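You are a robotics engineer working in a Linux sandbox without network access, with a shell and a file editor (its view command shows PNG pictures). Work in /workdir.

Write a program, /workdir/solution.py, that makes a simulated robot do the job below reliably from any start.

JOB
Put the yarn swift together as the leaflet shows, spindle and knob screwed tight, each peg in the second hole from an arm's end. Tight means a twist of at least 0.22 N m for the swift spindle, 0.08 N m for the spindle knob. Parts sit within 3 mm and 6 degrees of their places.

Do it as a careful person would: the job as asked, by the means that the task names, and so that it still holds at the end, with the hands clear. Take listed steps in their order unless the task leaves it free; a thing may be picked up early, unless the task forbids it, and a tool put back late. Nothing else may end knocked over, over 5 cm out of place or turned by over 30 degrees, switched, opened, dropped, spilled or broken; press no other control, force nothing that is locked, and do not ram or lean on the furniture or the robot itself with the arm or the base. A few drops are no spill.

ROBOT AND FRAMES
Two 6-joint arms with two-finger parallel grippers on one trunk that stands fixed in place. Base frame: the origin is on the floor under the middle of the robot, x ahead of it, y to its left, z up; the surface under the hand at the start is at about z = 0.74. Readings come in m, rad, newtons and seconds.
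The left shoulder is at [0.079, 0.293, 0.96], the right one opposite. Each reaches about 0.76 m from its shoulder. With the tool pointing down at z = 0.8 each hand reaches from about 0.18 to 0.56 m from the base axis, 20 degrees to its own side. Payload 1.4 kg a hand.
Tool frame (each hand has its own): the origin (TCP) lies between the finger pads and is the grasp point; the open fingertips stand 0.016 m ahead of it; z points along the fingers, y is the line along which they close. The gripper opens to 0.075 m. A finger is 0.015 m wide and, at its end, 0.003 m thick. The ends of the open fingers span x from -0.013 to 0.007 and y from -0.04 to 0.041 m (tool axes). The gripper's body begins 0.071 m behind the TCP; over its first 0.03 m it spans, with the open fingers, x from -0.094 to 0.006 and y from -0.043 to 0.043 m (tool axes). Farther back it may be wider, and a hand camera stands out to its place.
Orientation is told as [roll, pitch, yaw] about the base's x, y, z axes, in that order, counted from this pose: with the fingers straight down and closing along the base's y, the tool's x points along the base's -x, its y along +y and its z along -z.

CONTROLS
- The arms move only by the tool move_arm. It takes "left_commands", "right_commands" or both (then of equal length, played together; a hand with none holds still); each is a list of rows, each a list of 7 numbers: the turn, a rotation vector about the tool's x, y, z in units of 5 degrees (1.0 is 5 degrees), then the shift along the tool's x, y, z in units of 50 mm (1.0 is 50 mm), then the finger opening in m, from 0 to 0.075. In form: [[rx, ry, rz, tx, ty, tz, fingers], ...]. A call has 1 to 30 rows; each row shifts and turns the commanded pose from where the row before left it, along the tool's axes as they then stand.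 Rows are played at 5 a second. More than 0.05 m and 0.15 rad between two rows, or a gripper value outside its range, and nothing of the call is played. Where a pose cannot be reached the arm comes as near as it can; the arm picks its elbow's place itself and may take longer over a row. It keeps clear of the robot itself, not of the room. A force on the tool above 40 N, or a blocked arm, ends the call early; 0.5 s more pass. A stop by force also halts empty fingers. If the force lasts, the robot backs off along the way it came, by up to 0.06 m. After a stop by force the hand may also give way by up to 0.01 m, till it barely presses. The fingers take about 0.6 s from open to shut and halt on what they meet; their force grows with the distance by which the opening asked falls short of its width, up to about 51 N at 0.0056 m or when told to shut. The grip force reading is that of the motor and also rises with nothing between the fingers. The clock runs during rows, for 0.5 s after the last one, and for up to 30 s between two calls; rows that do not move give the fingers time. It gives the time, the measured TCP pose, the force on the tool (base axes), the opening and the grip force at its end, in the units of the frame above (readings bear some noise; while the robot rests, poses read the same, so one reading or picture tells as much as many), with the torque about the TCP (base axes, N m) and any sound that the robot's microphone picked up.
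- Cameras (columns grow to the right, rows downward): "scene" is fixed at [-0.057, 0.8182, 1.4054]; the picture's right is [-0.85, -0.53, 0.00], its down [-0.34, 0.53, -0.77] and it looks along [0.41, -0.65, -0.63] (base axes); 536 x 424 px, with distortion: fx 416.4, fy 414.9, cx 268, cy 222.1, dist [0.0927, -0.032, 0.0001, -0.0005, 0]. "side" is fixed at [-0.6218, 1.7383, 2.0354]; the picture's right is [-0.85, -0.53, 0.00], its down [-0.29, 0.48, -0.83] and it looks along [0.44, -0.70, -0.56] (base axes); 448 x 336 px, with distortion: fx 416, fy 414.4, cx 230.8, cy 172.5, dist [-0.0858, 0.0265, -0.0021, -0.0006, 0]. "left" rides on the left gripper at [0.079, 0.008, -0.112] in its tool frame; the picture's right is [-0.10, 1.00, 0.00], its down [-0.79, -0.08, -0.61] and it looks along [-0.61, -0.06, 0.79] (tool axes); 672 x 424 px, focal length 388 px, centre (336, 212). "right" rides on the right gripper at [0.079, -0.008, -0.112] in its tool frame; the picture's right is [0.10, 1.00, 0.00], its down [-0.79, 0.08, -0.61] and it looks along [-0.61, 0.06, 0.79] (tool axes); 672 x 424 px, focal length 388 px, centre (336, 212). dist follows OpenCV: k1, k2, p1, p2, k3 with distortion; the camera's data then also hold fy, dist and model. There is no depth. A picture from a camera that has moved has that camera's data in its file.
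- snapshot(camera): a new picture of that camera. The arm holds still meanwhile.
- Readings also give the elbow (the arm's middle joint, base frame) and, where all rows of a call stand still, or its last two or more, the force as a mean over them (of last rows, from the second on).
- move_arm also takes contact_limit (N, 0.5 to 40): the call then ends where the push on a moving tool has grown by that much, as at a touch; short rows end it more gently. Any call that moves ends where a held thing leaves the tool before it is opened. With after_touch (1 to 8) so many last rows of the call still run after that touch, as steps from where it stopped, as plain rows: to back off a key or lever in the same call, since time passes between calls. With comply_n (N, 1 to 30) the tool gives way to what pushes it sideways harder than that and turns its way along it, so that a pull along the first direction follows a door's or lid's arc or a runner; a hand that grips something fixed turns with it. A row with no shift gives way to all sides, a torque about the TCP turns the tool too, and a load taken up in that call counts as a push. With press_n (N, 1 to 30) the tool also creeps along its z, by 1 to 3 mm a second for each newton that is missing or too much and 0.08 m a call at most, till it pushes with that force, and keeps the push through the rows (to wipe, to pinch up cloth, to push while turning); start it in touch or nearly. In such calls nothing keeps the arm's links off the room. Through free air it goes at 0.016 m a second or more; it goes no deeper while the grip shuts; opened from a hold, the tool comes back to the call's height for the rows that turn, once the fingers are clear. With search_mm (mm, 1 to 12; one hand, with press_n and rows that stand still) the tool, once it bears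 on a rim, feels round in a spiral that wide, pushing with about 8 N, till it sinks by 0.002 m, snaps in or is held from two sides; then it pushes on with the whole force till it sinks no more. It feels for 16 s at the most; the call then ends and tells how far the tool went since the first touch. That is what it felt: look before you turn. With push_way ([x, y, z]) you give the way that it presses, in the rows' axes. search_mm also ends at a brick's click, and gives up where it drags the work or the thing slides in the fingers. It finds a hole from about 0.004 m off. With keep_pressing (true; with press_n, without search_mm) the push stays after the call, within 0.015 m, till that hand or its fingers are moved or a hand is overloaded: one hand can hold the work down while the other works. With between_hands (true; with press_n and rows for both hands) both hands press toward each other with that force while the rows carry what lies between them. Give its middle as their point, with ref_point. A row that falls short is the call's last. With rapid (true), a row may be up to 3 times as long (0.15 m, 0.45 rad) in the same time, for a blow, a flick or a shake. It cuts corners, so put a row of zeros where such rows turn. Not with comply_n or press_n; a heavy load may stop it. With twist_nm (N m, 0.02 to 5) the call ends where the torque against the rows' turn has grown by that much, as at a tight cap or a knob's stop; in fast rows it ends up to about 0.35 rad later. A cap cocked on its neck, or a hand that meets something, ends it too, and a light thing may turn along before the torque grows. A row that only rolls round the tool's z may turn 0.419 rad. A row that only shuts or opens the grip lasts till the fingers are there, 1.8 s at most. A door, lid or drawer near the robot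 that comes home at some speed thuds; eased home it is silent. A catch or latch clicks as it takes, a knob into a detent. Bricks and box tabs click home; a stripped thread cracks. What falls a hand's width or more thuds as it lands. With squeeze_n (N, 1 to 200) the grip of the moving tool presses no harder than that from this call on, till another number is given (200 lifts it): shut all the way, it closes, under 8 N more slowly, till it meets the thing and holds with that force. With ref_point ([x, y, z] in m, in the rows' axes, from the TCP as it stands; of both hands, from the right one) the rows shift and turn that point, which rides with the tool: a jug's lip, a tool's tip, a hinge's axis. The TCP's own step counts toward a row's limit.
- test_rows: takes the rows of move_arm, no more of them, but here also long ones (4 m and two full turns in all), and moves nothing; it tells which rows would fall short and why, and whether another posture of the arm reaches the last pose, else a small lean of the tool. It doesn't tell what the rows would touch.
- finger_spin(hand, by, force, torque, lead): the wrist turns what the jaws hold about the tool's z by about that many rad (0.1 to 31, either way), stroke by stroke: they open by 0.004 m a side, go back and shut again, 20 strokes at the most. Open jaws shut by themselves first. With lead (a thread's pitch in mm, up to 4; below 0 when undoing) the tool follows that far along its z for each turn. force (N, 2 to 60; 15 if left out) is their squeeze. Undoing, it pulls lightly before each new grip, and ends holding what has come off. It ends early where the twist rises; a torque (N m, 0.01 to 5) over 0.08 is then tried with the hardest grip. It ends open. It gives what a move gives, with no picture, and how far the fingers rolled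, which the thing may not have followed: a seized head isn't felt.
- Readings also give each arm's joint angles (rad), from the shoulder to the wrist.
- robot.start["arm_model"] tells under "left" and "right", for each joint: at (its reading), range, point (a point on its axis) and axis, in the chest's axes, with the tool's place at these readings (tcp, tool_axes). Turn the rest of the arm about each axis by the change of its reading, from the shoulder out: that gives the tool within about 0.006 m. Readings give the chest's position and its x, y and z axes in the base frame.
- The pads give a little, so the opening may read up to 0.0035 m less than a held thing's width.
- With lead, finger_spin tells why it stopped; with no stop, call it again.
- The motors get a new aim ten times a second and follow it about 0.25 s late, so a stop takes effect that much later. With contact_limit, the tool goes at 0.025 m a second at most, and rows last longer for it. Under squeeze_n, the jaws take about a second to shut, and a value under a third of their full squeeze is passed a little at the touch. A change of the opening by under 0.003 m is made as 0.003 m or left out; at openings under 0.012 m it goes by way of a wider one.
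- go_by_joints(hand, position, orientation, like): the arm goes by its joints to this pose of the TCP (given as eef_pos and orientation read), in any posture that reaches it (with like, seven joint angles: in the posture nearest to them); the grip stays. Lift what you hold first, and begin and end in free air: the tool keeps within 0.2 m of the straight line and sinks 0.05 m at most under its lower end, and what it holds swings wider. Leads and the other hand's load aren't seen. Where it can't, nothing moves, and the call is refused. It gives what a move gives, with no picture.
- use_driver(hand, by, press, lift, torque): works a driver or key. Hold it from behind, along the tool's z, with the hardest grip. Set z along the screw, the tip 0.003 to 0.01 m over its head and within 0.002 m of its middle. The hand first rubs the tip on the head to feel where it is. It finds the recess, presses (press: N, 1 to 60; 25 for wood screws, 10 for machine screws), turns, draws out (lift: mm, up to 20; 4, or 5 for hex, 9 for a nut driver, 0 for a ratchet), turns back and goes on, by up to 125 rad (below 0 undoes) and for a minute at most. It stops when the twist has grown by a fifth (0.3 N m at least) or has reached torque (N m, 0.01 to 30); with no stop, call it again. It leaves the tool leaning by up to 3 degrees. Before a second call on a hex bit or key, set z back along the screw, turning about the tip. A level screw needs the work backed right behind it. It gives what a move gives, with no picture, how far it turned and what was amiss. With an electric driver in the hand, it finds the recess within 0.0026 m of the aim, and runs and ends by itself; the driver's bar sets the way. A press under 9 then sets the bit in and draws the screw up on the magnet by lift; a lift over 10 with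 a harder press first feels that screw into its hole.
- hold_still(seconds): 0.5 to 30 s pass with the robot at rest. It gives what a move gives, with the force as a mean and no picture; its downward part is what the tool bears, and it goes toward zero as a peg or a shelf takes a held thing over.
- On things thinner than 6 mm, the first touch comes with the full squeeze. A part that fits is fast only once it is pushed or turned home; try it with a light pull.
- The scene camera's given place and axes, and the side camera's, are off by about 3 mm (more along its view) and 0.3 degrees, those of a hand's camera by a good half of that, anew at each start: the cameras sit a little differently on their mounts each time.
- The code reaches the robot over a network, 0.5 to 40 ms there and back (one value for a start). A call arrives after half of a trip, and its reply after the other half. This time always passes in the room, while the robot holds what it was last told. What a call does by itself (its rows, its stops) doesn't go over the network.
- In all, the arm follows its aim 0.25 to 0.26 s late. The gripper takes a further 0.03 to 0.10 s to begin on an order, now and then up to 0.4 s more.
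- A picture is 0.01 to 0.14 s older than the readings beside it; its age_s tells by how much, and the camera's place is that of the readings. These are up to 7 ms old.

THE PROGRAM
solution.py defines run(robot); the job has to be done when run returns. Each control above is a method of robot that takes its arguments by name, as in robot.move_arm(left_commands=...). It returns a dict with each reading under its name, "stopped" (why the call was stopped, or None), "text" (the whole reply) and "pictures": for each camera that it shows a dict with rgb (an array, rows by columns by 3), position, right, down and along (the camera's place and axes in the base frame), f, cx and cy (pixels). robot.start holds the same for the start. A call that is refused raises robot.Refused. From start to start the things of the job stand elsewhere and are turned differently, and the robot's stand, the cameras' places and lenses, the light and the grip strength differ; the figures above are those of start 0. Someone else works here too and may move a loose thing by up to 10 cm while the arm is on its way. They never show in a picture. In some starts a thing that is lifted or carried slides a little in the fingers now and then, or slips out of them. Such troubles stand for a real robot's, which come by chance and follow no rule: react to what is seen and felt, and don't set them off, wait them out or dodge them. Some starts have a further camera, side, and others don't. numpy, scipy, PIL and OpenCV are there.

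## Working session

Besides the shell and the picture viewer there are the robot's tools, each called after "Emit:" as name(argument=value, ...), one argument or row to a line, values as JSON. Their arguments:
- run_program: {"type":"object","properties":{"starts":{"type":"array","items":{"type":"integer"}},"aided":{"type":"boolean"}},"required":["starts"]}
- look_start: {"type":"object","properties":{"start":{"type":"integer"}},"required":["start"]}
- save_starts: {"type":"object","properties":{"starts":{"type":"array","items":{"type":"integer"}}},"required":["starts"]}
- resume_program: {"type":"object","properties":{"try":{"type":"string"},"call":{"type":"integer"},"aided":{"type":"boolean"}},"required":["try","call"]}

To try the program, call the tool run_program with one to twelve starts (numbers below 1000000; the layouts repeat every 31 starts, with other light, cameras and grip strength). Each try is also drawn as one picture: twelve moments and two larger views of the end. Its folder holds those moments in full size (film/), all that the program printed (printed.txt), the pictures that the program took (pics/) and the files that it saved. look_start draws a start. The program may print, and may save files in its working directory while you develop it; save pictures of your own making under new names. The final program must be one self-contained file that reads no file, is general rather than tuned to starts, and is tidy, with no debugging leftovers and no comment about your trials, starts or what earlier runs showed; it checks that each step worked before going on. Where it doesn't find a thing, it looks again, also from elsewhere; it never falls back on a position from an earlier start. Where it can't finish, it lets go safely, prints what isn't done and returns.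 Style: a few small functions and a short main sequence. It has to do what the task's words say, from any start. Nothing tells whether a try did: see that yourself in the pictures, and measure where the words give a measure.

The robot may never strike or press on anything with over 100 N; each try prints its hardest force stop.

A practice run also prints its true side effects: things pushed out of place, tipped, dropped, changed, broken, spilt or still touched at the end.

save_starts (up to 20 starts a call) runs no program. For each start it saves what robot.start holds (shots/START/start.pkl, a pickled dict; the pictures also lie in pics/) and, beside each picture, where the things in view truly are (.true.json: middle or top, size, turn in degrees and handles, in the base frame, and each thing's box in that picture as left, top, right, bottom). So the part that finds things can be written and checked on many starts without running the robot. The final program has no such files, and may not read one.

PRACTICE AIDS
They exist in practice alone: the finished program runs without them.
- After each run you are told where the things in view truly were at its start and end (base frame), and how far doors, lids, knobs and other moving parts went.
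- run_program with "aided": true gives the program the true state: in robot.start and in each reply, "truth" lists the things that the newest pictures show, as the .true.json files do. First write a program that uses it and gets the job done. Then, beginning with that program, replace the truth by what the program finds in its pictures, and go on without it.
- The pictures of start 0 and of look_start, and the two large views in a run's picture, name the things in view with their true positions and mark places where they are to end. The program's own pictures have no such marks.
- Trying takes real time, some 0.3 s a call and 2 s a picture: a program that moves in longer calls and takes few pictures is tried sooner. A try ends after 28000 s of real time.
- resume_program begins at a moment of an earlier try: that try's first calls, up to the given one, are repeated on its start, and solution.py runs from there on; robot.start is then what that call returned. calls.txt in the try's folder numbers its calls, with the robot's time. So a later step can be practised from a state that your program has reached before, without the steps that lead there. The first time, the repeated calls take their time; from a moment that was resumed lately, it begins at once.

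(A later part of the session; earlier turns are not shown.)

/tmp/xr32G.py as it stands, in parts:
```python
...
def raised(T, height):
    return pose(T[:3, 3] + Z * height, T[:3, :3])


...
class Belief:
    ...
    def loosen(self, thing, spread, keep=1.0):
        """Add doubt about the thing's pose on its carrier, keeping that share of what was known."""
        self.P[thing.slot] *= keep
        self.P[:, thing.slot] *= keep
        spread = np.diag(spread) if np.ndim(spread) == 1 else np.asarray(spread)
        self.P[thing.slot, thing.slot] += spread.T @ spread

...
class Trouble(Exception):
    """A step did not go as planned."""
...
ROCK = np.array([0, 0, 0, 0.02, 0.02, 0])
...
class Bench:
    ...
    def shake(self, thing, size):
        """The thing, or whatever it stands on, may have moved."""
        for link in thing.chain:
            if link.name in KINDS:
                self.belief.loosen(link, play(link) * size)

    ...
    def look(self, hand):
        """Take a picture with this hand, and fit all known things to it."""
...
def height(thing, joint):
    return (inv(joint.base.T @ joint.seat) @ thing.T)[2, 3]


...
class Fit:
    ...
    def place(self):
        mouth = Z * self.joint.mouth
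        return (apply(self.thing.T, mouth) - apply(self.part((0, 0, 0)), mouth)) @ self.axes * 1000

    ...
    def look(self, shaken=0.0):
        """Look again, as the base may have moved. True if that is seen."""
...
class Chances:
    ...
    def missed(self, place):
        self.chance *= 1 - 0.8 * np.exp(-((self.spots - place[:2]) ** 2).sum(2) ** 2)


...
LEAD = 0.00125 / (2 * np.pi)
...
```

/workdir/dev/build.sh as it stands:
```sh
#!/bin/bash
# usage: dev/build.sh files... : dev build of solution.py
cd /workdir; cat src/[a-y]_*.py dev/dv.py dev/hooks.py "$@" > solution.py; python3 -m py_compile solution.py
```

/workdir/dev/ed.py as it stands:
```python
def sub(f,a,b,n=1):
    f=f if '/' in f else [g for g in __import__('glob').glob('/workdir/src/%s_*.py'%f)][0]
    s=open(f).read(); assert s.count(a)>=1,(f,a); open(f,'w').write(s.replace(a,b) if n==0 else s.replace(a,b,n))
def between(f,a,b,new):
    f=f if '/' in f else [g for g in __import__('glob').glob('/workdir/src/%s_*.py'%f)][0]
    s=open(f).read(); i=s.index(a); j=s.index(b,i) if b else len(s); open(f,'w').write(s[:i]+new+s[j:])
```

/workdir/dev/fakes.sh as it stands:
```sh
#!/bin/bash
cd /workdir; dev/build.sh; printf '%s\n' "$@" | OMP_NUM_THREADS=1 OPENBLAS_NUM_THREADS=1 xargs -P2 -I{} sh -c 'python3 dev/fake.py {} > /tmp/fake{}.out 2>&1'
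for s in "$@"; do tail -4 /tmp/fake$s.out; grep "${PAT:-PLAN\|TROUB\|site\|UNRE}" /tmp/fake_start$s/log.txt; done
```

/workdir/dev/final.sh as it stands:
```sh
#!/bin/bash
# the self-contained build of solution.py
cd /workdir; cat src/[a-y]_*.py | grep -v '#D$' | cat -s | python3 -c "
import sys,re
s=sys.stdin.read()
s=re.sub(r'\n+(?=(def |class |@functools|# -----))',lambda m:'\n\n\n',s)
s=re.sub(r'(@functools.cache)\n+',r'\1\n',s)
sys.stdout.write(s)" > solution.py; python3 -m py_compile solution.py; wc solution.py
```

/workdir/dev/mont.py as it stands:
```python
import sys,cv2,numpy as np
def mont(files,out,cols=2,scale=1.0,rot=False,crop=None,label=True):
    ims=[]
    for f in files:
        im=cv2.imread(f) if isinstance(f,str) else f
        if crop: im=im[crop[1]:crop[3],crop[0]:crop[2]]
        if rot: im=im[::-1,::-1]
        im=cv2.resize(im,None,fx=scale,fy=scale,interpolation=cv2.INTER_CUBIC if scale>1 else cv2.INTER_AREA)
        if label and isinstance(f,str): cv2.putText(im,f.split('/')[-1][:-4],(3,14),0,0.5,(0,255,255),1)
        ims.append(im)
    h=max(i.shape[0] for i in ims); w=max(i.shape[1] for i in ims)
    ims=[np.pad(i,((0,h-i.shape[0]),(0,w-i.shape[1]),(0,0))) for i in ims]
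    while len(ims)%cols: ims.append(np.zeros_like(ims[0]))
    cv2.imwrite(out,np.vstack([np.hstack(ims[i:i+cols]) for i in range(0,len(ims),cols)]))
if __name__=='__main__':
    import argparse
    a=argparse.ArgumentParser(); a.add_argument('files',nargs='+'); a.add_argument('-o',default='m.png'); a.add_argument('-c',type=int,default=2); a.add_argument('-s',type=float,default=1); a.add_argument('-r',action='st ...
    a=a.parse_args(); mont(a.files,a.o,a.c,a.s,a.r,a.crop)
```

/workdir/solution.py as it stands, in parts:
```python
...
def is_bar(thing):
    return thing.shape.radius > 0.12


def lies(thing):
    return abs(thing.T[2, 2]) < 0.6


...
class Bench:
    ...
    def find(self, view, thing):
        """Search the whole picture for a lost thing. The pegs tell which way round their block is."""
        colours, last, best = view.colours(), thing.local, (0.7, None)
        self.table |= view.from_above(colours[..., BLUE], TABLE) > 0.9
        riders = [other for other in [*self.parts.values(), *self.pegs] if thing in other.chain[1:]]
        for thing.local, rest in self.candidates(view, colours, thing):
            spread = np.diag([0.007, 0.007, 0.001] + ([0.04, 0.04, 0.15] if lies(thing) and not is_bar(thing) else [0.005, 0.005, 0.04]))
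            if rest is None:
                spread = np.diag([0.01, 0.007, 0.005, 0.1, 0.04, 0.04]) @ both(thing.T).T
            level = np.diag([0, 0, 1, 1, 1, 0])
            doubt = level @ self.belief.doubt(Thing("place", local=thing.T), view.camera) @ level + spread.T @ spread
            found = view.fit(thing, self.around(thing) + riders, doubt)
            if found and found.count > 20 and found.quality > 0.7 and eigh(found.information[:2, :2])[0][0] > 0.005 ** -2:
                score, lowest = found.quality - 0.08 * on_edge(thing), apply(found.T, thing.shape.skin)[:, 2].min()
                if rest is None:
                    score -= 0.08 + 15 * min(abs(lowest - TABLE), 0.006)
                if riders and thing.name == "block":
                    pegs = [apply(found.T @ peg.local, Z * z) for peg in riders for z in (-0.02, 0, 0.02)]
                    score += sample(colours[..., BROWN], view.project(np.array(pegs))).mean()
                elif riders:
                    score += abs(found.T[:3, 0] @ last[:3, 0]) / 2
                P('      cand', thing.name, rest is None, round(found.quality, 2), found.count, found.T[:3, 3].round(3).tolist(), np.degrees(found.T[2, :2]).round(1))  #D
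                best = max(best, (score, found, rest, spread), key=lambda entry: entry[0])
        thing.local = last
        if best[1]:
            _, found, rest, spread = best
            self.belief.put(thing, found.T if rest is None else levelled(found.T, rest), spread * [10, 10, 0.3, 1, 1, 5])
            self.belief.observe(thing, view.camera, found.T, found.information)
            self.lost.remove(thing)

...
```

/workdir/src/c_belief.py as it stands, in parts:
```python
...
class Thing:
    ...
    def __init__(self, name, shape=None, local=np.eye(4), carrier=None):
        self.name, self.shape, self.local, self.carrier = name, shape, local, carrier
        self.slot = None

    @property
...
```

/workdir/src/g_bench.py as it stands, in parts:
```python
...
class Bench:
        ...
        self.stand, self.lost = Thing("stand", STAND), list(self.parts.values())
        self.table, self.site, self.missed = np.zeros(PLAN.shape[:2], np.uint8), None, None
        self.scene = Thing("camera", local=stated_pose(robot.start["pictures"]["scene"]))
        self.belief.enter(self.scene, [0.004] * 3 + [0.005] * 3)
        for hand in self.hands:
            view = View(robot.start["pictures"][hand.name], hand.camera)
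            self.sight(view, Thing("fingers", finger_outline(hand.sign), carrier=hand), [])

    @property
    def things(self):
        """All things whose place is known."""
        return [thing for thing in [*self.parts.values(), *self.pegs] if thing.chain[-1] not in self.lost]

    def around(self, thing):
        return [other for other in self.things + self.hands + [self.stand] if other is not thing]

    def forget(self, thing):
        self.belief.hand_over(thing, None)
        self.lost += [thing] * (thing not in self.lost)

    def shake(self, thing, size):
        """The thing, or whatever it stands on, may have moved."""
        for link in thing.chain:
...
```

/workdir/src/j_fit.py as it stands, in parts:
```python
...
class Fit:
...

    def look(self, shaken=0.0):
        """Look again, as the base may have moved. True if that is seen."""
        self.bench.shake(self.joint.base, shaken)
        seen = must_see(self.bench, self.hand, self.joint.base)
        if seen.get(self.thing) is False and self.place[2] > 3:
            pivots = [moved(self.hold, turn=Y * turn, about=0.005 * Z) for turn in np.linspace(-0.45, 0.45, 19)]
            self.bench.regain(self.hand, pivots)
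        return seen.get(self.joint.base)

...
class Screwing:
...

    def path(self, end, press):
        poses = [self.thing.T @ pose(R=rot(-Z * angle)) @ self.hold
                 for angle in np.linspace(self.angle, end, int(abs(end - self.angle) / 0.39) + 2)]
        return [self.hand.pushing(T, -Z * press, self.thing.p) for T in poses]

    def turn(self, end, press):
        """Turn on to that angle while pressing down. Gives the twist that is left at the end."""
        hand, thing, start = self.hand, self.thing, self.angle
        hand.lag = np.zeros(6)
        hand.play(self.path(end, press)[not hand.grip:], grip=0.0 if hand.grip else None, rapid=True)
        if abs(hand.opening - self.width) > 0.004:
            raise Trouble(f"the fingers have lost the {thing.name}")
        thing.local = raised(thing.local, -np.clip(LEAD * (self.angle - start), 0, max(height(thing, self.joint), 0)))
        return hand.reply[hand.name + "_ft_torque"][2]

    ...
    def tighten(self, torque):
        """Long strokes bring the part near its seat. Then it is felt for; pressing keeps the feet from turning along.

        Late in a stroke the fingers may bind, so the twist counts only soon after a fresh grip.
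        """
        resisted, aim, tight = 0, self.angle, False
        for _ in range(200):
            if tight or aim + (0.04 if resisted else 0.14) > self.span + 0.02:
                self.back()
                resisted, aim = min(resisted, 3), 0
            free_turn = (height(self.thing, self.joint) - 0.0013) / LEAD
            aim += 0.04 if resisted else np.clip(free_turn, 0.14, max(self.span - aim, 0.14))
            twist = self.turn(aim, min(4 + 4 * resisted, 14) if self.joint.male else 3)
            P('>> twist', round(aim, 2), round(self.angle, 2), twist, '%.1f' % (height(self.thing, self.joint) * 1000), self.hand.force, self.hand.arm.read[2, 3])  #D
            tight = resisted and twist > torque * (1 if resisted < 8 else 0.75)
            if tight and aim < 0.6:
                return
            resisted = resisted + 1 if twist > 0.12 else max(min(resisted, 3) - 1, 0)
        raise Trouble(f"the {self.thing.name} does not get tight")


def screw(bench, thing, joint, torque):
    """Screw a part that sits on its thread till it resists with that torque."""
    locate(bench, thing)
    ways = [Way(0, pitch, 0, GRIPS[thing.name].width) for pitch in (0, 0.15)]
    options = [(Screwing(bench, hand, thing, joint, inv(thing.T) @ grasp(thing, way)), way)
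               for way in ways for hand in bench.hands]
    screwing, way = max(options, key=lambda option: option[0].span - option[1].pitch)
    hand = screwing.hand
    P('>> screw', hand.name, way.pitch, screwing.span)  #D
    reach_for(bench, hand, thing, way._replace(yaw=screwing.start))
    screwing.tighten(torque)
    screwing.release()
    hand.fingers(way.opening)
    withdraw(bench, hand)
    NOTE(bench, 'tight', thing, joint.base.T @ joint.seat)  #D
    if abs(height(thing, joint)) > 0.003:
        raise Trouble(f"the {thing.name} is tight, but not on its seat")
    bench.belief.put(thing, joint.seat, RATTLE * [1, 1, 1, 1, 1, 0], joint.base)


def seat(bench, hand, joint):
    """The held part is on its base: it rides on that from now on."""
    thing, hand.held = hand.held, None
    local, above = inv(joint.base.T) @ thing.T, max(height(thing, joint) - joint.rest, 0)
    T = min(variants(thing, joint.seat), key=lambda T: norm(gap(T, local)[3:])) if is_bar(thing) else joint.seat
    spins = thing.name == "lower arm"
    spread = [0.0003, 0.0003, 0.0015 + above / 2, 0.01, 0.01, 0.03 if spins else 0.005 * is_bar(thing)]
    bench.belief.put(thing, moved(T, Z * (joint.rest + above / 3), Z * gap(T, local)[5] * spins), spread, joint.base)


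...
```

```bash
cd /workdir; PYTHONPATH=dev python3 - <<'E'
from ed import *
sub('c','''        self.slot = None
''','''        self.slot, self.turned = None, 0.0
''')
sub('j','''    def path(self, end, press):
''','''    @property
    def to_go(self):
        """How far the part is above its seat: as it is seen or by its turns so far, whichever is less."""
        return min(height(self.thing, self.joint), self.joint.rest - LEAD * self.thing.turned)

    def path(self, end, press):
''')
sub('j','''        thing.local = raised(thing.local, -np.clip(LEAD * (self.angle - start), 0, max(height(thing, self.joint), 0)))
''','''        thing.turned += self.angle - start
        thing.local = raised(thing.local, -np.clip(LEAD * (self.angle - start), 0, max(height(thing, self.joint), 0)))
''')
sub('j','''free_turn = (height(self.thing, self.joint) - 0.0013) / LEAD''','''free_turn = (self.to_go - 0.0013) / LEAD''')
sub('j','''    if abs(height(thing, joint)) > 0.003:
        raise Trouble(f"the {thing.name} is tight''','''    if screwing.to_go > 0.003:
        raise Trouble(f"the {thing.name} is tight''')
sub('j','''    spins = thing.name == "lower arm"
''','''    spins, thing.turned = thing.name == "lower arm", 0.0
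''')
sub('j','''    def look(self, shaken=0.0):
        self.bench.belief.loosen(self.joint.base, ROCK * shaken)
        return super().look(shaken)
''','''    def look(self, shaken=0.0):
        """While the peg is down it may be stuck in its hole, so then it is no trouble if the arms are missed."""
        self.bench.belief.loosen(self.joint.base, ROCK * shaken)
        if self.place[2] > 3:
            return super().look(shaken)
        self.bench.shake(self.joint.base, shaken)
        return self.bench.look(self.hand).get(self.joint.base)
''')
E
diff -r src bak/src_051; grep -n "peck peg\|then\|home\|TROUB\|top" runs/051_start1132/log.txt | tail -22 | cut -c1-150; PAT='TROUB\|UNRE' dev/fakes.sh 3 17
```

```text
diff -r src/c_belief.py bak/src_051/c_belief.py
9c9
<         self.slot, self.turned = None, 0.0
---
>         self.slot = None
diff -r src/j_fit.py bak/src_051/j_fit.py
146d145
<         """While the peg is down it may be stuck in its hole, so then it is no trouble if the arms are missed."""
148,151c147
<         if self.place[2] > 3:
<             return super().look(shaken)
<         self.bench.shake(self.joint.base, shaken)
<         return self.bench.look(self.hand).get(self.joint.base)
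---
>         return super().look(shaken)
291,295d286
<     @property
<     def to_go(self):
<         """How far the part is above its seat: as it is seen or by its turns so far, whichever is less."""
<         return min(height(self.thing, self.joint), self.joint.rest - LEAD * self.thing.turned)
< 
308d298
<         thing.turned += self.angle - start
334c324
<             free_turn = (self.to_go - 0.0013) / LEAD
---
>             free_turn = (height(self.thing, self.joint) - 0.0013) / LEAD
360c350
<     if screwing.to_go > 0.003:
---
>     if abs(height(thing, joint)) > 0.003:
370c360
<     spins, thing.turned = thing.name == "lower arm", 0.0
---
>     spins = thing.name == "lower arm"
825:>> home [ -1.9  -1.8 -11.5] 0.01
852:>> peck peg [0. 0.] [ 0.5 -0.1 -9.1] [ 0.2  0.2 -0.1]
854:>>   then [1.3 1.9 0.9] 1.04
857:>>   top [ 3.3  3.3 15.3]
859:>> peck peg [0. 0.] [ 1.7  1.9 -8.8] [-0.3 -0.1 -0.2]
861:>>   then [1.6 1.1 0.7] 1.08
864:>>   top [ 3.8  0.8 17.7]
866:>> peck peg [0. 0.] [ 0.7  2.4 -9.8] [-0.2 -0.1 -0.1]
868:>>   then [ 2.   1.4 -0.2] 1.02
871:>>   top [ 2.1  1.4 17.8]
873:>> peck peg [0. 0.] [ 0.7 -0.6 -8.3] [-0.1  0.1 -0.2]
875:>>   then [ 1.  -1.7  0.8] 1.06
878:>>   top [ 2.1 -1.6 19.9]
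880:>> peck peg [0. 0.] [ -2.6   3.  -13.8] [-0.8 -0.6  0.2]
882:TROUBLE set_peg the lower arm is not where it was
911:TROUBLE set_peg the lower arm is not where it was
936:TROUBLE set_peg the lower arm is not where it was
981:TROUBLE set_peg the lower arm is not where it was
1009:TROUBLE set_peg the lower arm is not where it was
1029:TROUBLE set_peg the lower arm is not where it was
1059:TROUBLE set_peg the peg can't be brought to its place as it is held
1067:TROUBLE set_peg the upper arm is not where it was
The yarn swift is together.
3 robot 594 s, cpu 15 s
The yarn swift is together.
17 robot 535 s, cpu 14 s
```

```bash
cd /workdir; cp -r src bak/src_052; dev/final.sh; cp solution.py bak/solution_052.py; awk 'length>130{print FILENAME": "FNR": "length}' solution.py; grep -n "#D\|P(\|NOTE\|checkpoint\|open(\|truth\|pickle" solution.py | head; python3 - <<'E'
import ast,re,collections
s=open('/workdir/solution.py').read();t=ast.parse(s)
words=collections.Counter(re.findall(r'[A-Za-z_]\w*',s))
names=set()
for n in ast.walk(t):
    if isinstance(n,(ast.FunctionDef,ast.ClassDef)):names.add(n.name)
    if isinstance(n,ast.Name) and isinstance(n.ctx,ast.Store):names.add(n.id)
    if isinstance(n,ast.alias):names.add(n.asname or n.name)
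    if isinstance(n,ast.arg):names.add(n.arg)
print([n for n in names if words[n]<2])
for f in ast.walk(t):
    if isinstance(f,ast.FunctionDef):
        st={n.id for n in ast.walk(f) if isinstance(n,ast.Name) and isinstance(n.ctx,ast.Store)}
        ld={n.id for n in ast.walk(f) if isinstance(n,ast.Name) and isinstance(n.ctx,ast.Load)}
        if st-ld-{'_'}:print(f.name,st-ld-{'_'})
E
head -30 solution.py
```

```text
  2370  14530 114657 solution.py
solution.py: 1072: 137
[]
"""Assembles the yarn swift: feet, spindle, ring, arms, knob and pegs, in the leaflet's order.

The joints read some degrees off, so every grasp and every fit is aimed by the hand's own camera:
models of the parts are fitted to the edges in its picture, and the hand moves by what they show.
"""
import contextlib
import copy
import functools
import itertools
from typing import NamedTuple

import cv2
import numpy as np
from scipy.linalg import block_diag, eigh
from scipy.spatial import ConvexHull
from scipy.spatial.transform import Rotation


# ---------------------------------------------------------------- poses

X, Y, Z = np.eye(3)
DOWN = np.diag([-1.0, 1.0, -1.0])
TABLE = 0.74
RANDOM = np.random.default_rng(0)


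def unit(v):
    v = np.asarray(v, float)
    return v / np.maximum(np.linalg.norm(v, axis=-1, keepdims=True), 1e-12)
```

```bash
cd /workdir; PYTHONPATH=dev python3 - <<'E'
from ed import *
sub('g','''            spread = np.diag([0.007, 0.007, 0.001] + ([0.04, 0.04, 0.15] if lies(thing) and not is_bar(thing) else [0.005, 0.005, 0.04]))
''','''            turns = [0.04, 0.04, 0.15] if lies(thing) and not is_bar(thing) else [0.005, 0.005, 0.04]
            spread = np.diag([0.007, 0.007, 0.001, *turns])
''')
E
PAT='TROUB\|UNRE' dev/fakes.sh 5 22; rm -r bak/src_052; cp -r src bak/src_052; dev/final.sh; cp solution.py bak/solution_052.py; awk 'length>130{print FILENAME": "FNR": "length}' solution.py; grep -n "#" solution.py | grep -v "# -----" | cut -c1-160
```

```text
The yarn swift is together.
5 robot 556 s, cpu 16 s
The yarn swift is together.
22 robot 550 s, cpu 14 s
  2371  14532 114681 solution.py
246:FINGER_OUTLINE = [  # mm, in the left hand's tool frame, fully open
659:BUMP = 11.0  # N, more than the joints' friction shows in free air
826:    patch: tuple  # its length and width
827:    rests: tuple  # the poses in which the thing may be, with the patch's middle over the origin
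850:# How things tend to move on their carriers: on the table, in the fingers, on their seats, and the arms on the ring.
1169:    depth: float  # how far ahead of the TCP the fingers pinch it
1170:    floor: float  # the fingertips stay above this z of the part
1171:    pitch: float  # the lean of the hand that shows its fit best
1172:    steep: float  # beyond this lean the camera shows its fit poorly
1173:    aim: float = 0.0  # mm by which its hole lies farther ahead than the camera makes it seem
1174:    offsets: tuple = (0.0,)  # places along a bar
1175:    necks: tuple = ()  # other places along its axis, with their widths
1593:# Half sizes of the rectangles about the site, along the lower foot and across it, that a waiting part has to keep out of.
1827:    entry: float  # how far above its seat the part begins to engage
1828:    mouth: float = 0.0  # where on the part's axis that happens
1830:    rest: float = 0.0  # how far above its seat it stays until it is screwed down
```

Emit:
run_program(
  starts=[1200,1201,1202,1203,1204,1205,1206,1207,1208,1209,1210,1211],
)

```text
start 1200: the program ran to its end; ended at 710 s after 543 calls; force stops 0; side effects: none; picture: runs/052_start1200/film.png
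truly, at the start (base frame, m): lower swift foot middle [0.489, 0.273, 0.752], turned -1.0 degrees; upper swift foot middle [0.508, 0.505, 0.752], turned 144.0 degrees; bearing ring middle [0.235, 0.166, 0.745], turned -32.0 degrees; swift arm middle [0.297, 0.532, 0.748], turned -94.0 degrees; swift arm middle [0.328, 0.031, 0.748], turned -81.0 degrees; yarn peg middle [0.456, -0.015, 0.805], turned -76.0 degrees; yarn peg middle [0.51, -0.002, 0.805], turned -76.0 degrees; yarn peg middle [0.469, -0.068, 0.805], turned -76.0 degrees; yarn peg middle [0.523, -0.055, 0.805], turned -76.0 degrees; swift spindle middle [0.543, 0.159, 0.757], turned 152.0 degrees; spindle knob middle [0.477, 0.186, 0.751], turned -76.0 degrees; red t-shirt middle [0.445, -0.569, 0.742], its own corners (two of the hem, then the upper outer ends) [[0.228, -0.437, 0.742], [0.254, -0.737, 0.743], [0.566, -0.79, 0.743], [0.526, -0.331, 0.743]], the middle of its top edge [0.624, -0.554, 0.742], 100% lying open; peg block middle [0.48, 0.006, 0.755], turned -76.0 degrees
truly, at the end (base frame, m): lower swift foot middle [0.414, 0.284, 0.752], turned -3.0 degrees; upper swift foot middle [0.414, 0.284, 0.752], turned 88.0 degrees; bearing ring middle [0.414, 0.284, 0.801], turned -156.0 degrees; swift arm middle [0.414, 0.284, 0.814], turned 89.0 degrees; swift arm middle [0.414, 0.284, 0.814], turned -1.0 degrees; yarn peg middle [0.411, 0.144, 0.857], turned -91.0 degrees; yarn peg middle [0.554, 0.281, 0.857], turned -91.0 degrees; yarn peg middle [0.418, 0.423, 0.857], turned 0.0 degrees; yarn peg middle [0.274, 0.286, 0.857], turned 47.0 degrees; swift spindle middle [0.414, 0.284, 0.789], turned 81.0 degrees; spindle knob middle [0.414, 0.284, 0.835], turned 71.0 degrees; red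 t-shirt middle [0.445, -0.569, 0.742], its own corners (two of the hem, then the upper outer ends) [[0.228, -0.437, 0.742], [0.254, -0.737, 0.743], [0.566, -0.79, 0.743], [0.526, -0.331, 0.743]], the middle of its top edge [0.624, -0.554, 0.742], 100% lying open
The yarn swift is together.

start 1201: the program ran to its end; ended at 674 s after 527 calls; force stops 0; side effects: none; picture: runs/052_start1201/film.png
truly, at the start (base frame, m): lower swift foot middle [0.41, 0.291, 0.752], turned 0.0 degrees; upper swift foot middle [0.449, 0.519, 0.752], turned 115.0 degrees; bearing ring middle [0.546, 0.127, 0.745], turned 121.0 degrees; swift arm middle [0.266, 0.539, 0.748], turned 106.0 degrees; swift arm middle [0.297, 0.023, 0.748], turned -85.0 degrees; yarn peg middle [0.45, -0.064, 0.805], turned -56.0 degrees; yarn peg middle [0.496, -0.033, 0.805], turned -56.0 degrees; yarn peg middle [0.48, -0.11, 0.805], turned -56.0 degrees; yarn peg middle [0.527, -0.079, 0.805], turned -56.0 degrees; swift spindle middle [0.459, 0.135, 0.757], turned 142.0 degrees; spindle knob middle [0.395, 0.136, 0.751], turned -122.0 degrees; red t-shirt middle [0.395, -0.57, 0.742], its own corners (two of the hem, then the upper outer ends) [[0.177, -0.437, 0.742], [0.204, -0.737, 0.743], [0.516, -0.79, 0.743], [0.475, -0.331, 0.743]], the middle of its top edge [0.574, -0.554, 0.742], 100% lying open; peg block middle [0.465, -0.036, 0.755], turned -56.0 degrees; leaflet middle [0.719, 0.222, 0.873], turned -92.0 degrees
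truly, at the end (base frame, m): lower swift foot middle [0.385, 0.278, 0.752], turned 72.0 degrees; upper swift foot middle [0.385, 0.278, 0.752], turned -18.0 degrees; bearing ring middle [0.385, 0.278, 0.801], turned 49.0 degrees; swift arm middle [0.385, 0.278, 0.814], turned -20.0 degrees; swift arm middle [0.385, 0.278, 0.814], turned 70.0 degrees; yarn peg middle [0.517, 0.23, 0.857], turned -94.0 degrees; yarn peg middle [0.337, 0.147, 0.857], turned -95.0 degrees; yarn peg middle [0.434, 0.409, 0.857], turned 68.0 degrees; yarn peg middle [0.254, 0.326, 0.857], turned -95.0 degrees; swift spindle middle [0.385, 0.278, 0.789], turned 78.0 degrees; spindle knob middle [0.385, 0.278, 0.835], turned -20.0 degrees; red t-shirt middle [0.395, -0.57, 0.742], its own corners (two of the hem, then the upper outer ends) [[0.177, -0.437, 0.742], [0.204, -0.737, 0.743], [0.516, -0.79, 0.743], [0.475, -0.331, 0.743]], the middle of its top edge [0.574, -0.554, 0.742], 100% lying open
The yarn swift is together.

start 1202: the program ran to its end; ended at 819 s after 575 calls; force stops 0; side effects: none; picture: runs/052_start1202/film.png
truly, at the start (base frame, m): lower swift foot middle [0.559, 0.291, 0.752], turned -167.0 degrees; upper swift foot middle [0.572, 0.561, 0.752], turned -84.0 degrees; bearing ring middle [0.542, 0.201, 0.745], turned -166.0 degrees; swift arm middle [0.324, 0.41, 0.748], turned -103.0 degrees; swift arm middle [0.368, -0.064, 0.748], turned -84.0 degrees; yarn peg middle [0.468, -0.076, 0.805], turned -81.0 degrees; yarn peg middle [0.524, -0.067, 0.805], turned -81.0 degrees; yarn peg middle [0.477, -0.13, 0.805], turned -81.0 degrees; yarn peg middle [0.532, -0.122, 0.805], turned -81.0 degrees; swift spindle middle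 [0.638, 0.163, 0.757], turned -44.0 degrees; spindle knob middle [0.564, 0.137, 0.751], turned 171.0 degrees; red t-shirt middle [0.495, -0.619, 0.742], its own corners (two of the hem, then the upper outer ends) [[0.278, -0.487, 0.742], [0.304, -0.787, 0.743], [0.616, -0.84, 0.743], [0.576, -0.381, 0.743]], the middle of its top edge [0.674, -0.604, 0.742], 100% lying open
truly, at the end (base frame, m): lower swift foot middle [0.399, 0.247, 0.752], turned -151.0 degrees; upper swift foot middle [0.399, 0.247, 0.752], turned 119.0 degrees; bearing ring middle [0.399, 0.247, 0.801], turned 111.0 degrees; swift arm middle [0.399, 0.247, 0.814], turned 120.0 degrees; swift arm middle [0.399, 0.247, 0.814], turned 30.0 degrees; yarn peg middle [0.521, 0.317, 0.857], turned -71.0 degrees; yarn peg middle [0.469, 0.126, 0.857], turned -104.0 degrees; yarn peg middle [0.278, 0.178, 0.857], turned -47.0 degrees; yarn peg middle [0.33, 0.369, 0.857], turned -90.0 degrees; swift spindle middle [0.399, 0.247, 0.789], turned 54.0 degrees; spindle knob middle [0.399, 0.247, 0.835], turned -87.0 degrees; red t-shirt middle [0.495, -0.619, 0.742], its own corners (two of the hem, then the upper outer ends) [[0.278, -0.487, 0.742], [0.304, -0.787, 0.743], [0.616, -0.84, 0.743], [0.576, -0.381, 0.743]], the middle of its top edge [0.674, -0.604, 0.742], 100% lying open
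The yarn swift is together.

start 1203: the program ran to its end; ended at 906 s after 619 calls; force stops 0; side effects: none; picture: runs/052_start1203/film.png
truly, at the start (base frame, m): lower swift foot middle [0.202, 0.008, 0.752], turned -83.0 degrees; upper swift foot middle [0.523, 0.368, 0.752], turned 76.0 degrees; bearing ring middle [0.398, 0.149, 0.745], turned -106.0 degrees; swift arm middle [0.294, 0.328, 0.748], turned -87.0 degrees; swift arm middle [0.327, -0.143, 0.748], turned -88.0 degrees; yarn peg middle [0.485, -0.206, 0.805], turned -121.0 degrees; yarn peg middle [0.533, -0.235, 0.805], turned -121.0 degrees; yarn peg middle [0.457, -0.253, 0.805], turned -121.0 degrees; yarn peg middle [0.505, -0.282, 0.805], turned -121.0 degrees; swift spindle middle [0.653, -0.253, 0.758], turned 64.0 degrees; spindle knob middle [0.464, 0.044, 0.751], turned 56.0 degrees; red t-shirt middle [0.395, -0.77, 0.742], its own corners (two of the hem, then the upper outer ends) [[0.177, -0.637, 0.742], [0.204, -0.937, 0.743], [0.516, -0.99, 0.743], [0.475, -0.531, 0.743]], the middle of its top edge [0.574, -0.754, 0.742], 100% lying open; leaflet middle [0.713, 0.147, 0.873], turned -94.0 degrees; peg block middle [0.517, -0.207, 0.755], turned -121.0 degrees
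truly, at the end (base frame, m): lower swift foot middle [0.383, 0.168, 0.752], turned -93.0 degrees; upper swift foot middle [0.383, 0.168, 0.752], turned -2.0 degrees; bearing ring middle [0.384, 0.168, 0.801], turned -108.0 degrees; swift arm middle [0.383, 0.168, 0.814], turned -4.0 degrees; swift arm middle [0.384, 0.168, 0.814], turned 86.0 degrees; yarn peg middle [0.523, 0.159, 0.857], turned -170.0 degrees; yarn peg middle [0.244, 0.178, 0.857], turned 157.0 degrees; yarn peg middle [0.393, 0.308, 0.857], turned 12.0 degrees; yarn peg middle [0.374, 0.029, 0.857], turned -139.0 degrees; swift spindle middle [0.383, 0.168, 0.789], turned 52.0 degrees; spindle knob middle [0.383, 0.168, 0.835], turned -173.0 degrees; red t-shirt middle [0.395, -0.77, 0.742], its own corners (two of the hem, then the upper outer ends) [[0.177, -0.637, 0.742], [0.204, -0.937, 0.743], [0.516, -0.99, 0.743], [0.475, -0.531, 0.743]], the middle of its top edge [0.574, -0.754, 0.742], 100% lying open
the ring is not where it was; trying again
The yarn swift is together.

start 1204: the program ran to its end; ended at 691 s after 551 calls; force stops 0; side effects: none; picture: runs/052_start1204/film.png
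truly, at the start (base frame, m): lower swift foot middle [0.456, 0.285, 0.752], turned 24.0 degrees; upper swift foot middle [0.413, 0.61, 0.752], turned -120.0 degrees; bearing ring middle [0.416, 0.433, 0.745], turned 80.0 degrees; swift arm middle [0.237, 0.549, 0.748], turned -79.0 degrees; swift arm middle [0.253, 0.017, 0.748], turned -87.0 degrees; yarn peg middle [0.378, 0.016, 0.805], turned -75.0 degrees; yarn peg middle [0.432, 0.03, 0.805], turned -75.0 degrees; yarn peg middle [0.392, -0.037, 0.805], turned -75.0 degrees; yarn peg middle [0.446, -0.023, 0.805], turned -75.0 degrees; swift spindle middle [0.443, 0.148, 0.757], turned 164.0 degrees; spindle knob middle [0.528, 0.114, 0.751], turned 81.0 degrees; red t-shirt middle [0.395, -0.569, 0.742], its own corners (two of the hem, then the upper outer ends) [[0.178, -0.437, 0.742], [0.204, -0.737, 0.743], [0.516, -0.79, 0.743], [0.476, -0.331, 0.743]], the middle of its top edge [0.574, -0.554, 0.742], 100% lying open; peg block middle [0.401, 0.038, 0.755], turned -75.0 degrees; leaflet middle [0.717, 0.263, 0.873], turned -92.0 degrees
truly, at the end (base frame, m): lower swift foot middle [0.419, 0.357, 0.752], turned 27.0 degrees; upper swift foot middle [0.419, 0.357, 0.752], turned 118.0 degrees; bearing ring middle [0.419, 0.358, 0.801], turned -69.0 degrees; swift arm middle [0.419, 0.357, 0.814], turned 115.0 degrees; swift arm middle [0.419, 0.357, 0.814], turned 25.0 degrees; yarn peg middle [0.361, 0.485, 0.857], turned -52.0 degrees; yarn peg middle [0.477, 0.23, 0.857], turned -21.0 degrees; yarn peg middle [0.292, 0.299, 0.857], turned -65.0 degrees; yarn peg middle [0.546, 0.416, 0.857], turned 9.0 degrees; swift spindle middle [0.419, 0.357, 0.789], turned 64.0 degrees; spindle knob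 middle [0.419, 0.357, 0.835], turned -90.0 degrees; red t-shirt middle [0.395, -0.569, 0.742], its own corners (two of the hem, then the upper outer ends) [[0.178, -0.437, 0.742], [0.204, -0.737, 0.743], [0.516, -0.79, 0.743], [0.476, -0.331, 0.743]], the middle of its top edge [0.574, -0.554, 0.742], 100% lying open
the ring is not where it was; trying again
The yarn swift is together.

start 1205: the program ran to its end; ended at 703 s after 524 calls; force stops 0; side effects: none; picture: runs/052_start1205/film.png
truly, at the start (base frame, m): lower swift foot middle [0.416, 0.189, 0.752], turned 174.0 degrees; upper swift foot middle [0.582, 0.361, 0.752], turned 48.0 degrees; bearing ring middle [0.291, 0.08, 0.745], turned -165.0 degrees; swift arm middle [0.374, 0.464, 0.748], turned -72.0 degrees; swift arm middle [0.367, -0.074, 0.748], turned -96.0 degrees; yarn peg middle [0.45, -0.169, 0.805], turned -92.0 degrees; yarn peg middle [0.506, -0.172, 0.805], turned -92.0 degrees; yarn peg middle [0.448, -0.224, 0.805], turned -92.0 degrees; yarn peg middle [0.504, -0.227, 0.805], turned -92.0 degrees; swift spindle middle [0.548, -0.044, 0.757], turned 179.0 degrees; spindle knob middle [0.514, 0.081, 0.751], turned 112.0 degrees; red t-shirt middle [0.495, -0.67, 0.742], its own corners (two of the hem, then the upper outer ends) [[0.277, -0.537, 0.742], [0.304, -0.837, 0.743], [0.616, -0.89, 0.743], [0.575, -0.431, 0.743]], the middle of its top edge [0.674, -0.654, 0.742], 100% lying open; peg block middle [0.479, -0.156, 0.755], turned -92.0 degrees
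truly, at the end (base frame, m): lower swift foot middle [0.405, 0.288, 0.752], turned -121.0 degrees; upper swift foot middle [0.405, 0.288, 0.752], turned -30.0 degrees; bearing ring middle [0.405, 0.288, 0.801], turned 60.0 degrees; swift arm middle [0.404, 0.288, 0.814], turned 149.0 degrees; swift arm middle [0.404, 0.288, 0.814], turned 59.0 degrees; yarn peg middle [0.524, 0.215, 0.857], turned -115.0 degrees; yarn peg middle [0.478, 0.407, 0.857], turned -89.0 degrees; yarn peg middle [0.331, 0.168, 0.857], turned -91.0 degrees; yarn peg middle [0.285, 0.36, 0.857], turned 28.0 degrees; swift spindle middle [0.405, 0.288, 0.789], turned 83.0 degrees; spindle knob middle [0.405, 0.288, 0.835], turned -160.0 degrees; red t-shirt middle [0.495, -0.67, 0.742], its own corners (two of the hem, then the upper outer ends) [[0.277, -0.537, 0.742], [0.304, -0.837, 0.743], [0.616, -0.89, 0.743], [0.575, -0.431, 0.743]], the middle of its top edge [0.674, -0.654, 0.742], 100% lying open
The yarn swift is together.

start 1206: the program ran to its end; ended at 806 s after 582 calls; force stops 0; side effects: none; picture: runs/052_start1206/film.png
truly, at the start (base frame, m): lower swift foot middle [0.303, 0.288, 0.752], turned -87.0 degrees; upper swift foot middle [0.531, 0.366, 0.752], turned -130.0 degrees; bearing ring middle [0.552, 0.204, 0.745], turned 65.0 degrees; swift arm middle [0.373, 0.401, 0.748], turned -91.0 degrees; swift arm middle [0.347, -0.125, 0.748], turned -76.0 degrees; yarn peg middle [0.458, -0.1, 0.805], turned -87.0 degrees; yarn peg middle [0.514, -0.097, 0.805], turned -87.0 degrees; yarn peg middle [0.461, -0.155, 0.805], turned -87.0 degrees; yarn peg middle [0.517, -0.152, 0.805], turned -87.0 degrees; swift spindle middle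 [0.603, -0.075, 0.757], turned 88.0 degrees; spindle knob middle [0.6, 0.074, 0.751], turned 174.0 degrees; peg block middle [0.485, -0.083, 0.755], turned -87.0 degrees; red t-shirt middle [0.495, -0.72, 0.742], its own corners (two of the hem, then the upper outer ends) [[0.277, -0.587, 0.742], [0.304, -0.887, 0.743], [0.616, -0.94, 0.743], [0.575, -0.481, 0.743]], the middle of its top edge [0.674, -0.704, 0.742], 100% lying open
truly, at the end (base frame, m): lower swift foot middle [0.395, 0.208, 0.752], turned -62.0 degrees; upper swift foot middle [0.395, 0.208, 0.752], turned -151.0 degrees; bearing ring middle [0.395, 0.208, 0.801], turned -26.0 degrees; swift arm middle [0.395, 0.209, 0.814], turned -152.0 degrees; swift arm middle [0.395, 0.209, 0.814], turned -62.0 degrees; yarn peg middle [0.271, 0.143, 0.857], turned -107.0 degrees; yarn peg middle [0.518, 0.275, 0.857], turned -106.0 degrees; yarn peg middle [0.461, 0.085, 0.857], turned -97.0 degrees; yarn peg middle [0.329, 0.332, 0.857], turned -105.0 degrees; swift spindle middle [0.395, 0.208, 0.789], turned 97.0 degrees; spindle knob middle [0.395, 0.208, 0.835], turned -68.0 degrees; red t-shirt middle [0.495, -0.72, 0.742], its own corners (two of the hem, then the upper outer ends) [[0.277, -0.587, 0.742], [0.304, -0.887, 0.743], [0.616, -0.94, 0.743], [0.575, -0.481, 0.743]], the middle of its top edge [0.674, -0.704, 0.742], 100% lying open
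the left arm was stopped: stopped in row 4 (left hand): the held thing left the tool; the commanded pose is now the measured one; trying again
The yarn swift is together.

start 1207: the program ran to its end; ended at 813 s after 575 calls; force stops 0; side effects: none; picture: runs/052_start1207/film.png
truly, at the start (base frame, m): lower swift foot middle [0.407, 0.189, 0.752], turned 92.0 degrees; upper swift foot middle [0.6, 0.354, 0.752], turned -96.0 degrees; bearing ring middle [0.486, 0.014, 0.745], turned -28.0 degrees; swift arm middle [0.316, 0.379, 0.748], turned -97.0 degrees; swift arm middle [0.315, -0.115, 0.748], turned -94.0 degrees; yarn peg middle [0.488, -0.209, 0.805], turned -76.0 degrees; yarn peg middle [0.542, -0.196, 0.805], turned -76.0 degrees; yarn peg middle [0.501, -0.262, 0.805], turned -76.0 degrees; yarn peg middle [0.556, -0.249, 0.805], turned -76.0 degrees; swift spindle middle [0.591, -0.002, 0.757], turned -18.0 degrees; spindle knob middle [0.555, 0.155, 0.751], turned 57.0 degrees; red t-shirt middle [0.445, -0.72, 0.742], its own corners (two of the hem, then the upper outer ends) [[0.227, -0.587, 0.742], [0.254, -0.887, 0.743], [0.566, -0.94, 0.743], [0.525, -0.481, 0.743]], the middle of its top edge [0.624, -0.704, 0.742], 100% lying open; peg block middle [0.512, -0.188, 0.755], turned -76.0 degrees
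truly, at the end (base frame, m): lower swift foot middle [0.386, 0.19, 0.752], turned -151.0 degrees; upper swift foot middle [0.386, 0.19, 0.752], turned 120.0 degrees; bearing ring middle [0.386, 0.19, 0.801], turned 49.0 degrees; swift arm middle [0.386, 0.19, 0.814], turned -59.0 degrees; swift arm middle [0.386, 0.19, 0.814], turned -149.0 degrees; yarn peg middle [0.313, 0.309, 0.857], turned 166.0 degrees; yarn peg middle [0.458, 0.07, 0.857], turned -160.0 degrees; yarn peg middle [0.506, 0.262, 0.857], turned -164.0 degrees; yarn peg middle [0.266, 0.117, 0.857], turned 32.0 degrees; swift spindle middle [0.386, 0.19, 0.789], turned 49.0 degrees; spindle knob middle [0.386, 0.19, 0.835], turned 150.0 degrees; red t-shirt middle [0.445, -0.72, 0.742], its own corners (two of the hem, then the upper outer ends) [[0.227, -0.587, 0.742], [0.254, -0.887, 0.743], [0.566, -0.94, 0.743], [0.525, -0.481, 0.743]], the middle of its top edge [0.624, -0.704, 0.742], 100% lying open
the left arm was stopped: stopped in row 13 (left hand): the held thing left the tool; the commanded pose is now the measured one; trying again
The yarn swift is together.

start 1208: the program ran to its end; ended at 756 s after 579 calls; force stops 0; side effects: none; picture: runs/052_start1208/film.png
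truly, at the start (base frame, m): lower swift foot middle [0.47, 0.232, 0.752], turned 4.0 degrees; upper swift foot middle [0.481, 0.44, 0.752], turned -85.0 degrees; bearing ring middle [0.56, 0.485, 0.745], turned 19.0 degrees; swift arm middle [0.365, 0.494, 0.748], turned -84.0 degrees; swift arm middle [0.299, -0.021, 0.748], turned -95.0 degrees; yarn peg middle [0.497, -0.1, 0.805], turned -115.0 degrees; yarn peg middle [0.548, -0.124, 0.805], turned -115.0 degrees; yarn peg middle [0.474, -0.15, 0.805], turned -115.0 degrees; yarn peg middle [0.524, -0.174, 0.805], turned -115.0 degrees; swift spindle middle [0.642, 0.108, 0.757], turned -16.0 degrees; spindle knob middle [0.505, 0.093, 0.751], turned 174.0 degrees; red t-shirt middle [0.495, -0.619, 0.742], its own corners (two of the hem, then the upper outer ends) [[0.278, -0.487, 0.742], [0.304, -0.787, 0.743], [0.616, -0.84, 0.743], [0.576, -0.381, 0.743]], the middle of its top edge [0.674, -0.604, 0.742], 100% lying open; peg block middle [0.529, -0.099, 0.755], turned -115.0 degrees
truly, at the end (base frame, m): lower swift foot middle [0.444, 0.193, 0.752], turned -17.0 degrees; upper swift foot middle [0.444, 0.193, 0.752], turned -107.0 degrees; bearing ring middle [0.444, 0.193, 0.801], turned -12.0 degrees; swift arm middle [0.444, 0.193, 0.814], turned -104.0 degrees; swift arm middle [0.444, 0.193, 0.814], turned -14.0 degrees; yarn peg middle [0.41, 0.057, 0.857], turned -118.0 degrees; yarn peg middle [0.478, 0.329, 0.857], turned 0.0 degrees; yarn peg middle [0.308, 0.227, 0.857], turned -13.0 degrees; yarn peg middle [0.58, 0.159, 0.857], turned -109.0 degrees; swift spindle middle [0.444, 0.193, 0.789], turned 81.0 degrees; spindle knob middle [0.444, 0.193, 0.835], turned 78.0 degrees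; red t-shirt middle [0.495, -0.619, 0.742], its own corners (two of the hem, then the upper outer ends) [[0.278, -0.487, 0.742], [0.304, -0.787, 0.743], [0.616, -0.84, 0.743], [0.576, -0.381, 0.743]], the middle of its top edge [0.674, -0.604, 0.742], 100% lying open
The yarn swift is together.

start 1209: the program ran to its end; ended at 1890 s after 756 calls; force stops 0; side effects: none; picture: runs/052_start1209/film.png
truly, at the start (base frame, m): lower swift foot middle [0.457, 0.128, 0.752], turned -178.0 degrees; upper swift foot middle [0.398, 0.408, 0.752], turned 114.0 degrees; bearing ring middle [0.365, 0.225, 0.745], turned 70.0 degrees; swift arm middle [0.223, 0.357, 0.748], turned 88.0 degrees; swift arm middle [0.238, -0.128, 0.748], turned -103.0 degrees; yarn peg middle [0.376, -0.072, 0.805], turned -92.0 degrees; yarn peg middle [0.432, -0.074, 0.805], turned -92.0 degrees; yarn peg middle [0.374, -0.127, 0.805], turned -92.0 degrees; yarn peg middle [0.43, -0.129, 0.805], turned -92.0 degrees; swift spindle middle [0.435, -0.004, 0.795], turned -92.0 degrees; spindle knob middle [0.522, 0.011, 0.751], turned -37.0 degrees; peg block middle [0.404, -0.058, 0.755], turned -92.0 degrees; leaflet middle [0.734, 0.13, 0.873], turned -90.0 degrees
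truly, at the end (base frame, m): lower swift foot middle [0.409, 0.21, 0.752], turned 178.0 degrees; upper swift foot middle [0.409, 0.21, 0.752], turned 88.0 degrees; bearing ring middle [0.409, 0.21, 0.801], turned 50.0 degrees; swift arm middle [0.409, 0.209, 0.816], turned -93.0 degrees; swift arm middle [0.39, 0.137, 0.817], turned -25.0 degrees; yarn peg middle [0.376, -0.072, 0.805], turned -92.0 degrees; yarn peg middle [0.432, -0.074, 0.805], turned -92.0 degrees; yarn peg middle [0.374, -0.127, 0.805], turned -92.0 degrees; yarn peg middle [0.43, -0.129, 0.805], turned -92.0 degrees; swift spindle middle [0.409, 0.21, 0.789], turned 4.0 degrees; spindle knob middle [0.522, 0.011, 0.751], turned -37.0 degrees; red t-shirt middle [0.395, -0.719, 0.742], its own corners (two of the hem, then the upper outer ends) [[0.178, -0.587, 0.742], [0.204, -0.887, 0.743], [0.516, -0.94, 0.743], [0.476, -0.481, 0.743]], the middle of its top edge [0.575, -0.704, 0.742], 100% lying open
the left arm was stopped: stopped in row 21 (left hand): the held thing left the tool; the commanded pose is now the measured one; trying again
the upper arm is nowhere to be seen; trying again
the upper arm is nowhere to be seen; trying again
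the upper arm is nowhere to be seen; trying again
the upper arm is nowhere to be seen; trying again
the upper arm is nowhere to be seen; trying again
the upper arm is nowhere to be seen; trying again
the upper arm is nowhere to be seen; trying again
the upper arm is nowhere to be seen; trying again
Not done: putting the upper arm on, putting the knob on, tightening the knob, setting peg 1, setting peg 2, setting peg 3, setting peg 4, squaring the arms up

start 1210: the program ran to its end; ended at 751 s after 542 calls; force stops 0; side effects: none; picture: runs/052_start1210/film.png
truly, at the start (base frame, m): lower swift foot middle [0.4, 0.068, 0.752], turned -93.0 degrees; upper swift foot middle [0.505, 0.306, 0.752], turned -74.0 degrees; bearing ring middle [0.403, -0.183, 0.745], turned 141.0 degrees; swift arm middle [0.291, 0.282, 0.748], turned 104.0 degrees; swift arm middle [0.282, -0.192, 0.748], turned -83.0 degrees; yarn peg middle [0.541, -0.192, 0.805], turned -114.0 degrees; yarn peg middle [0.592, -0.214, 0.805], turned -114.0 degrees; yarn peg middle [0.519, -0.242, 0.805], turned -114.0 degrees; yarn peg middle [0.57, -0.265, 0.805], turned -114.0 degrees; swift spindle middle [0.556, 0.043, 0.757], turned 18.0 degrees; spindle knob middle [0.587, -0.043, 0.751], turned -170.0 degrees; peg block middle [0.573, -0.189, 0.755], turned -114.0 degrees
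truly, at the end (base frame, m): lower swift foot middle [0.397, 0.087, 0.752], turned -76.0 degrees; upper swift foot middle [0.397, 0.087, 0.752], turned 14.0 degrees; bearing ring middle [0.397, 0.087, 0.801], turned 65.0 degrees; swift arm middle [0.397, 0.087, 0.814], turned -165.0 degrees; swift arm middle [0.397, 0.087, 0.814], turned -75.0 degrees; yarn peg middle [0.433, -0.048, 0.857], turned -132.0 degrees; yarn peg middle [0.532, 0.123, 0.857], turned -86.0 degrees; yarn peg middle [0.262, 0.051, 0.857], turned -74.0 degrees; yarn peg middle [0.361, 0.222, 0.857], turned -88.0 degrees; swift spindle middle [0.397, 0.087, 0.789], turned -58.0 degrees; spindle knob middle [0.397, 0.087, 0.835], turned -96.0 degrees; red t-shirt middle [0.445, -0.77, 0.742], its own corners (two of the hem, then the upper outer ends) [[0.227, -0.637, 0.742], [0.254, -0.937, 0.743], [0.566, -0.99, 0.743], [0.525, -0.531, 0.743]], the middle of its top edge [0.624, -0.754, 0.742], 100% lying open
the spindle is not where it was; trying again
The yarn swift is together.

start 1211: the program ran to its end; ended at 806 s after 588 calls; force stops 0; side effects: none; picture: runs/052_start1211/film.png
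truly, at the start (base frame, m): lower swift foot middle [0.402, 0.175, 0.752], turned 2.0 degrees; upper swift foot middle [0.457, 0.398, 0.752], turned 44.0 degrees; bearing ring middle [0.65, -0.178, 0.745], turned -158.0 degrees; swift arm middle [0.217, 0.422, 0.748], turned -97.0 degrees; swift arm middle [0.219, -0.081, 0.748], turned -94.0 degrees; yarn peg middle [0.393, -0.133, 0.805], turned -120.0 degrees; yarn peg middle [0.441, -0.161, 0.805], turned -120.0 degrees; yarn peg middle [0.365, -0.18, 0.805], turned -120.0 degrees; yarn peg middle [0.413, -0.208, 0.805], turned -120.0 degrees; swift spindle middle [0.551, 0.083, 0.757], turned 163.0 degrees; spindle knob middle [0.442, 0.089, 0.751], turned -119.0 degrees; red t-shirt middle [0.395, -0.67, 0.742], its own corners (two of the hem, then the upper outer ends) [[0.177, -0.537, 0.742], [0.204, -0.837, 0.743], [0.516, -0.89, 0.743], [0.475, -0.431, 0.743]], the middle of its top edge [0.574, -0.654, 0.742], 100% lying open; peg block middle [0.425, -0.134, 0.755], turned -120.0 degrees
truly, at the end (base frame, m): lower swift foot middle [0.416, 0.183, 0.752], turned -2.0 degrees; upper swift foot middle [0.416, 0.183, 0.752], turned -91.0 degrees; bearing ring middle [0.416, 0.183, 0.801], turned -131.0 degrees; swift arm middle [0.416, 0.183, 0.814], turned 90.0 degrees; swift arm middle [0.416, 0.183, 0.814], turned 1.0 degrees; yarn peg middle [0.556, 0.185, 0.857], turned -103.0 degrees; yarn peg middle [0.417, 0.043, 0.857], turned -148.0 degrees; yarn peg middle [0.415, 0.323, 0.857], turned -137.0 degrees; yarn peg middle [0.276, 0.181, 0.857], turned -40.0 degrees; swift spindle middle [0.416, 0.183, 0.789], turned -149.0 degrees; spindle knob middle [0.416, 0.183, 0.835], turned 58.0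 degrees; red t-shirt middle [0.395, -0.67, 0.742], its own corners (two of the hem, then the upper outer ends) [[0.177, -0.537, 0.742], [0.204, -0.837, 0.743], [0.516, -0.89, 0.743], [0.475, -0.431, 0.743]], the middle of its top edge [0.574, -0.654, 0.742], 100% lying open
The yarn swift is together.
```

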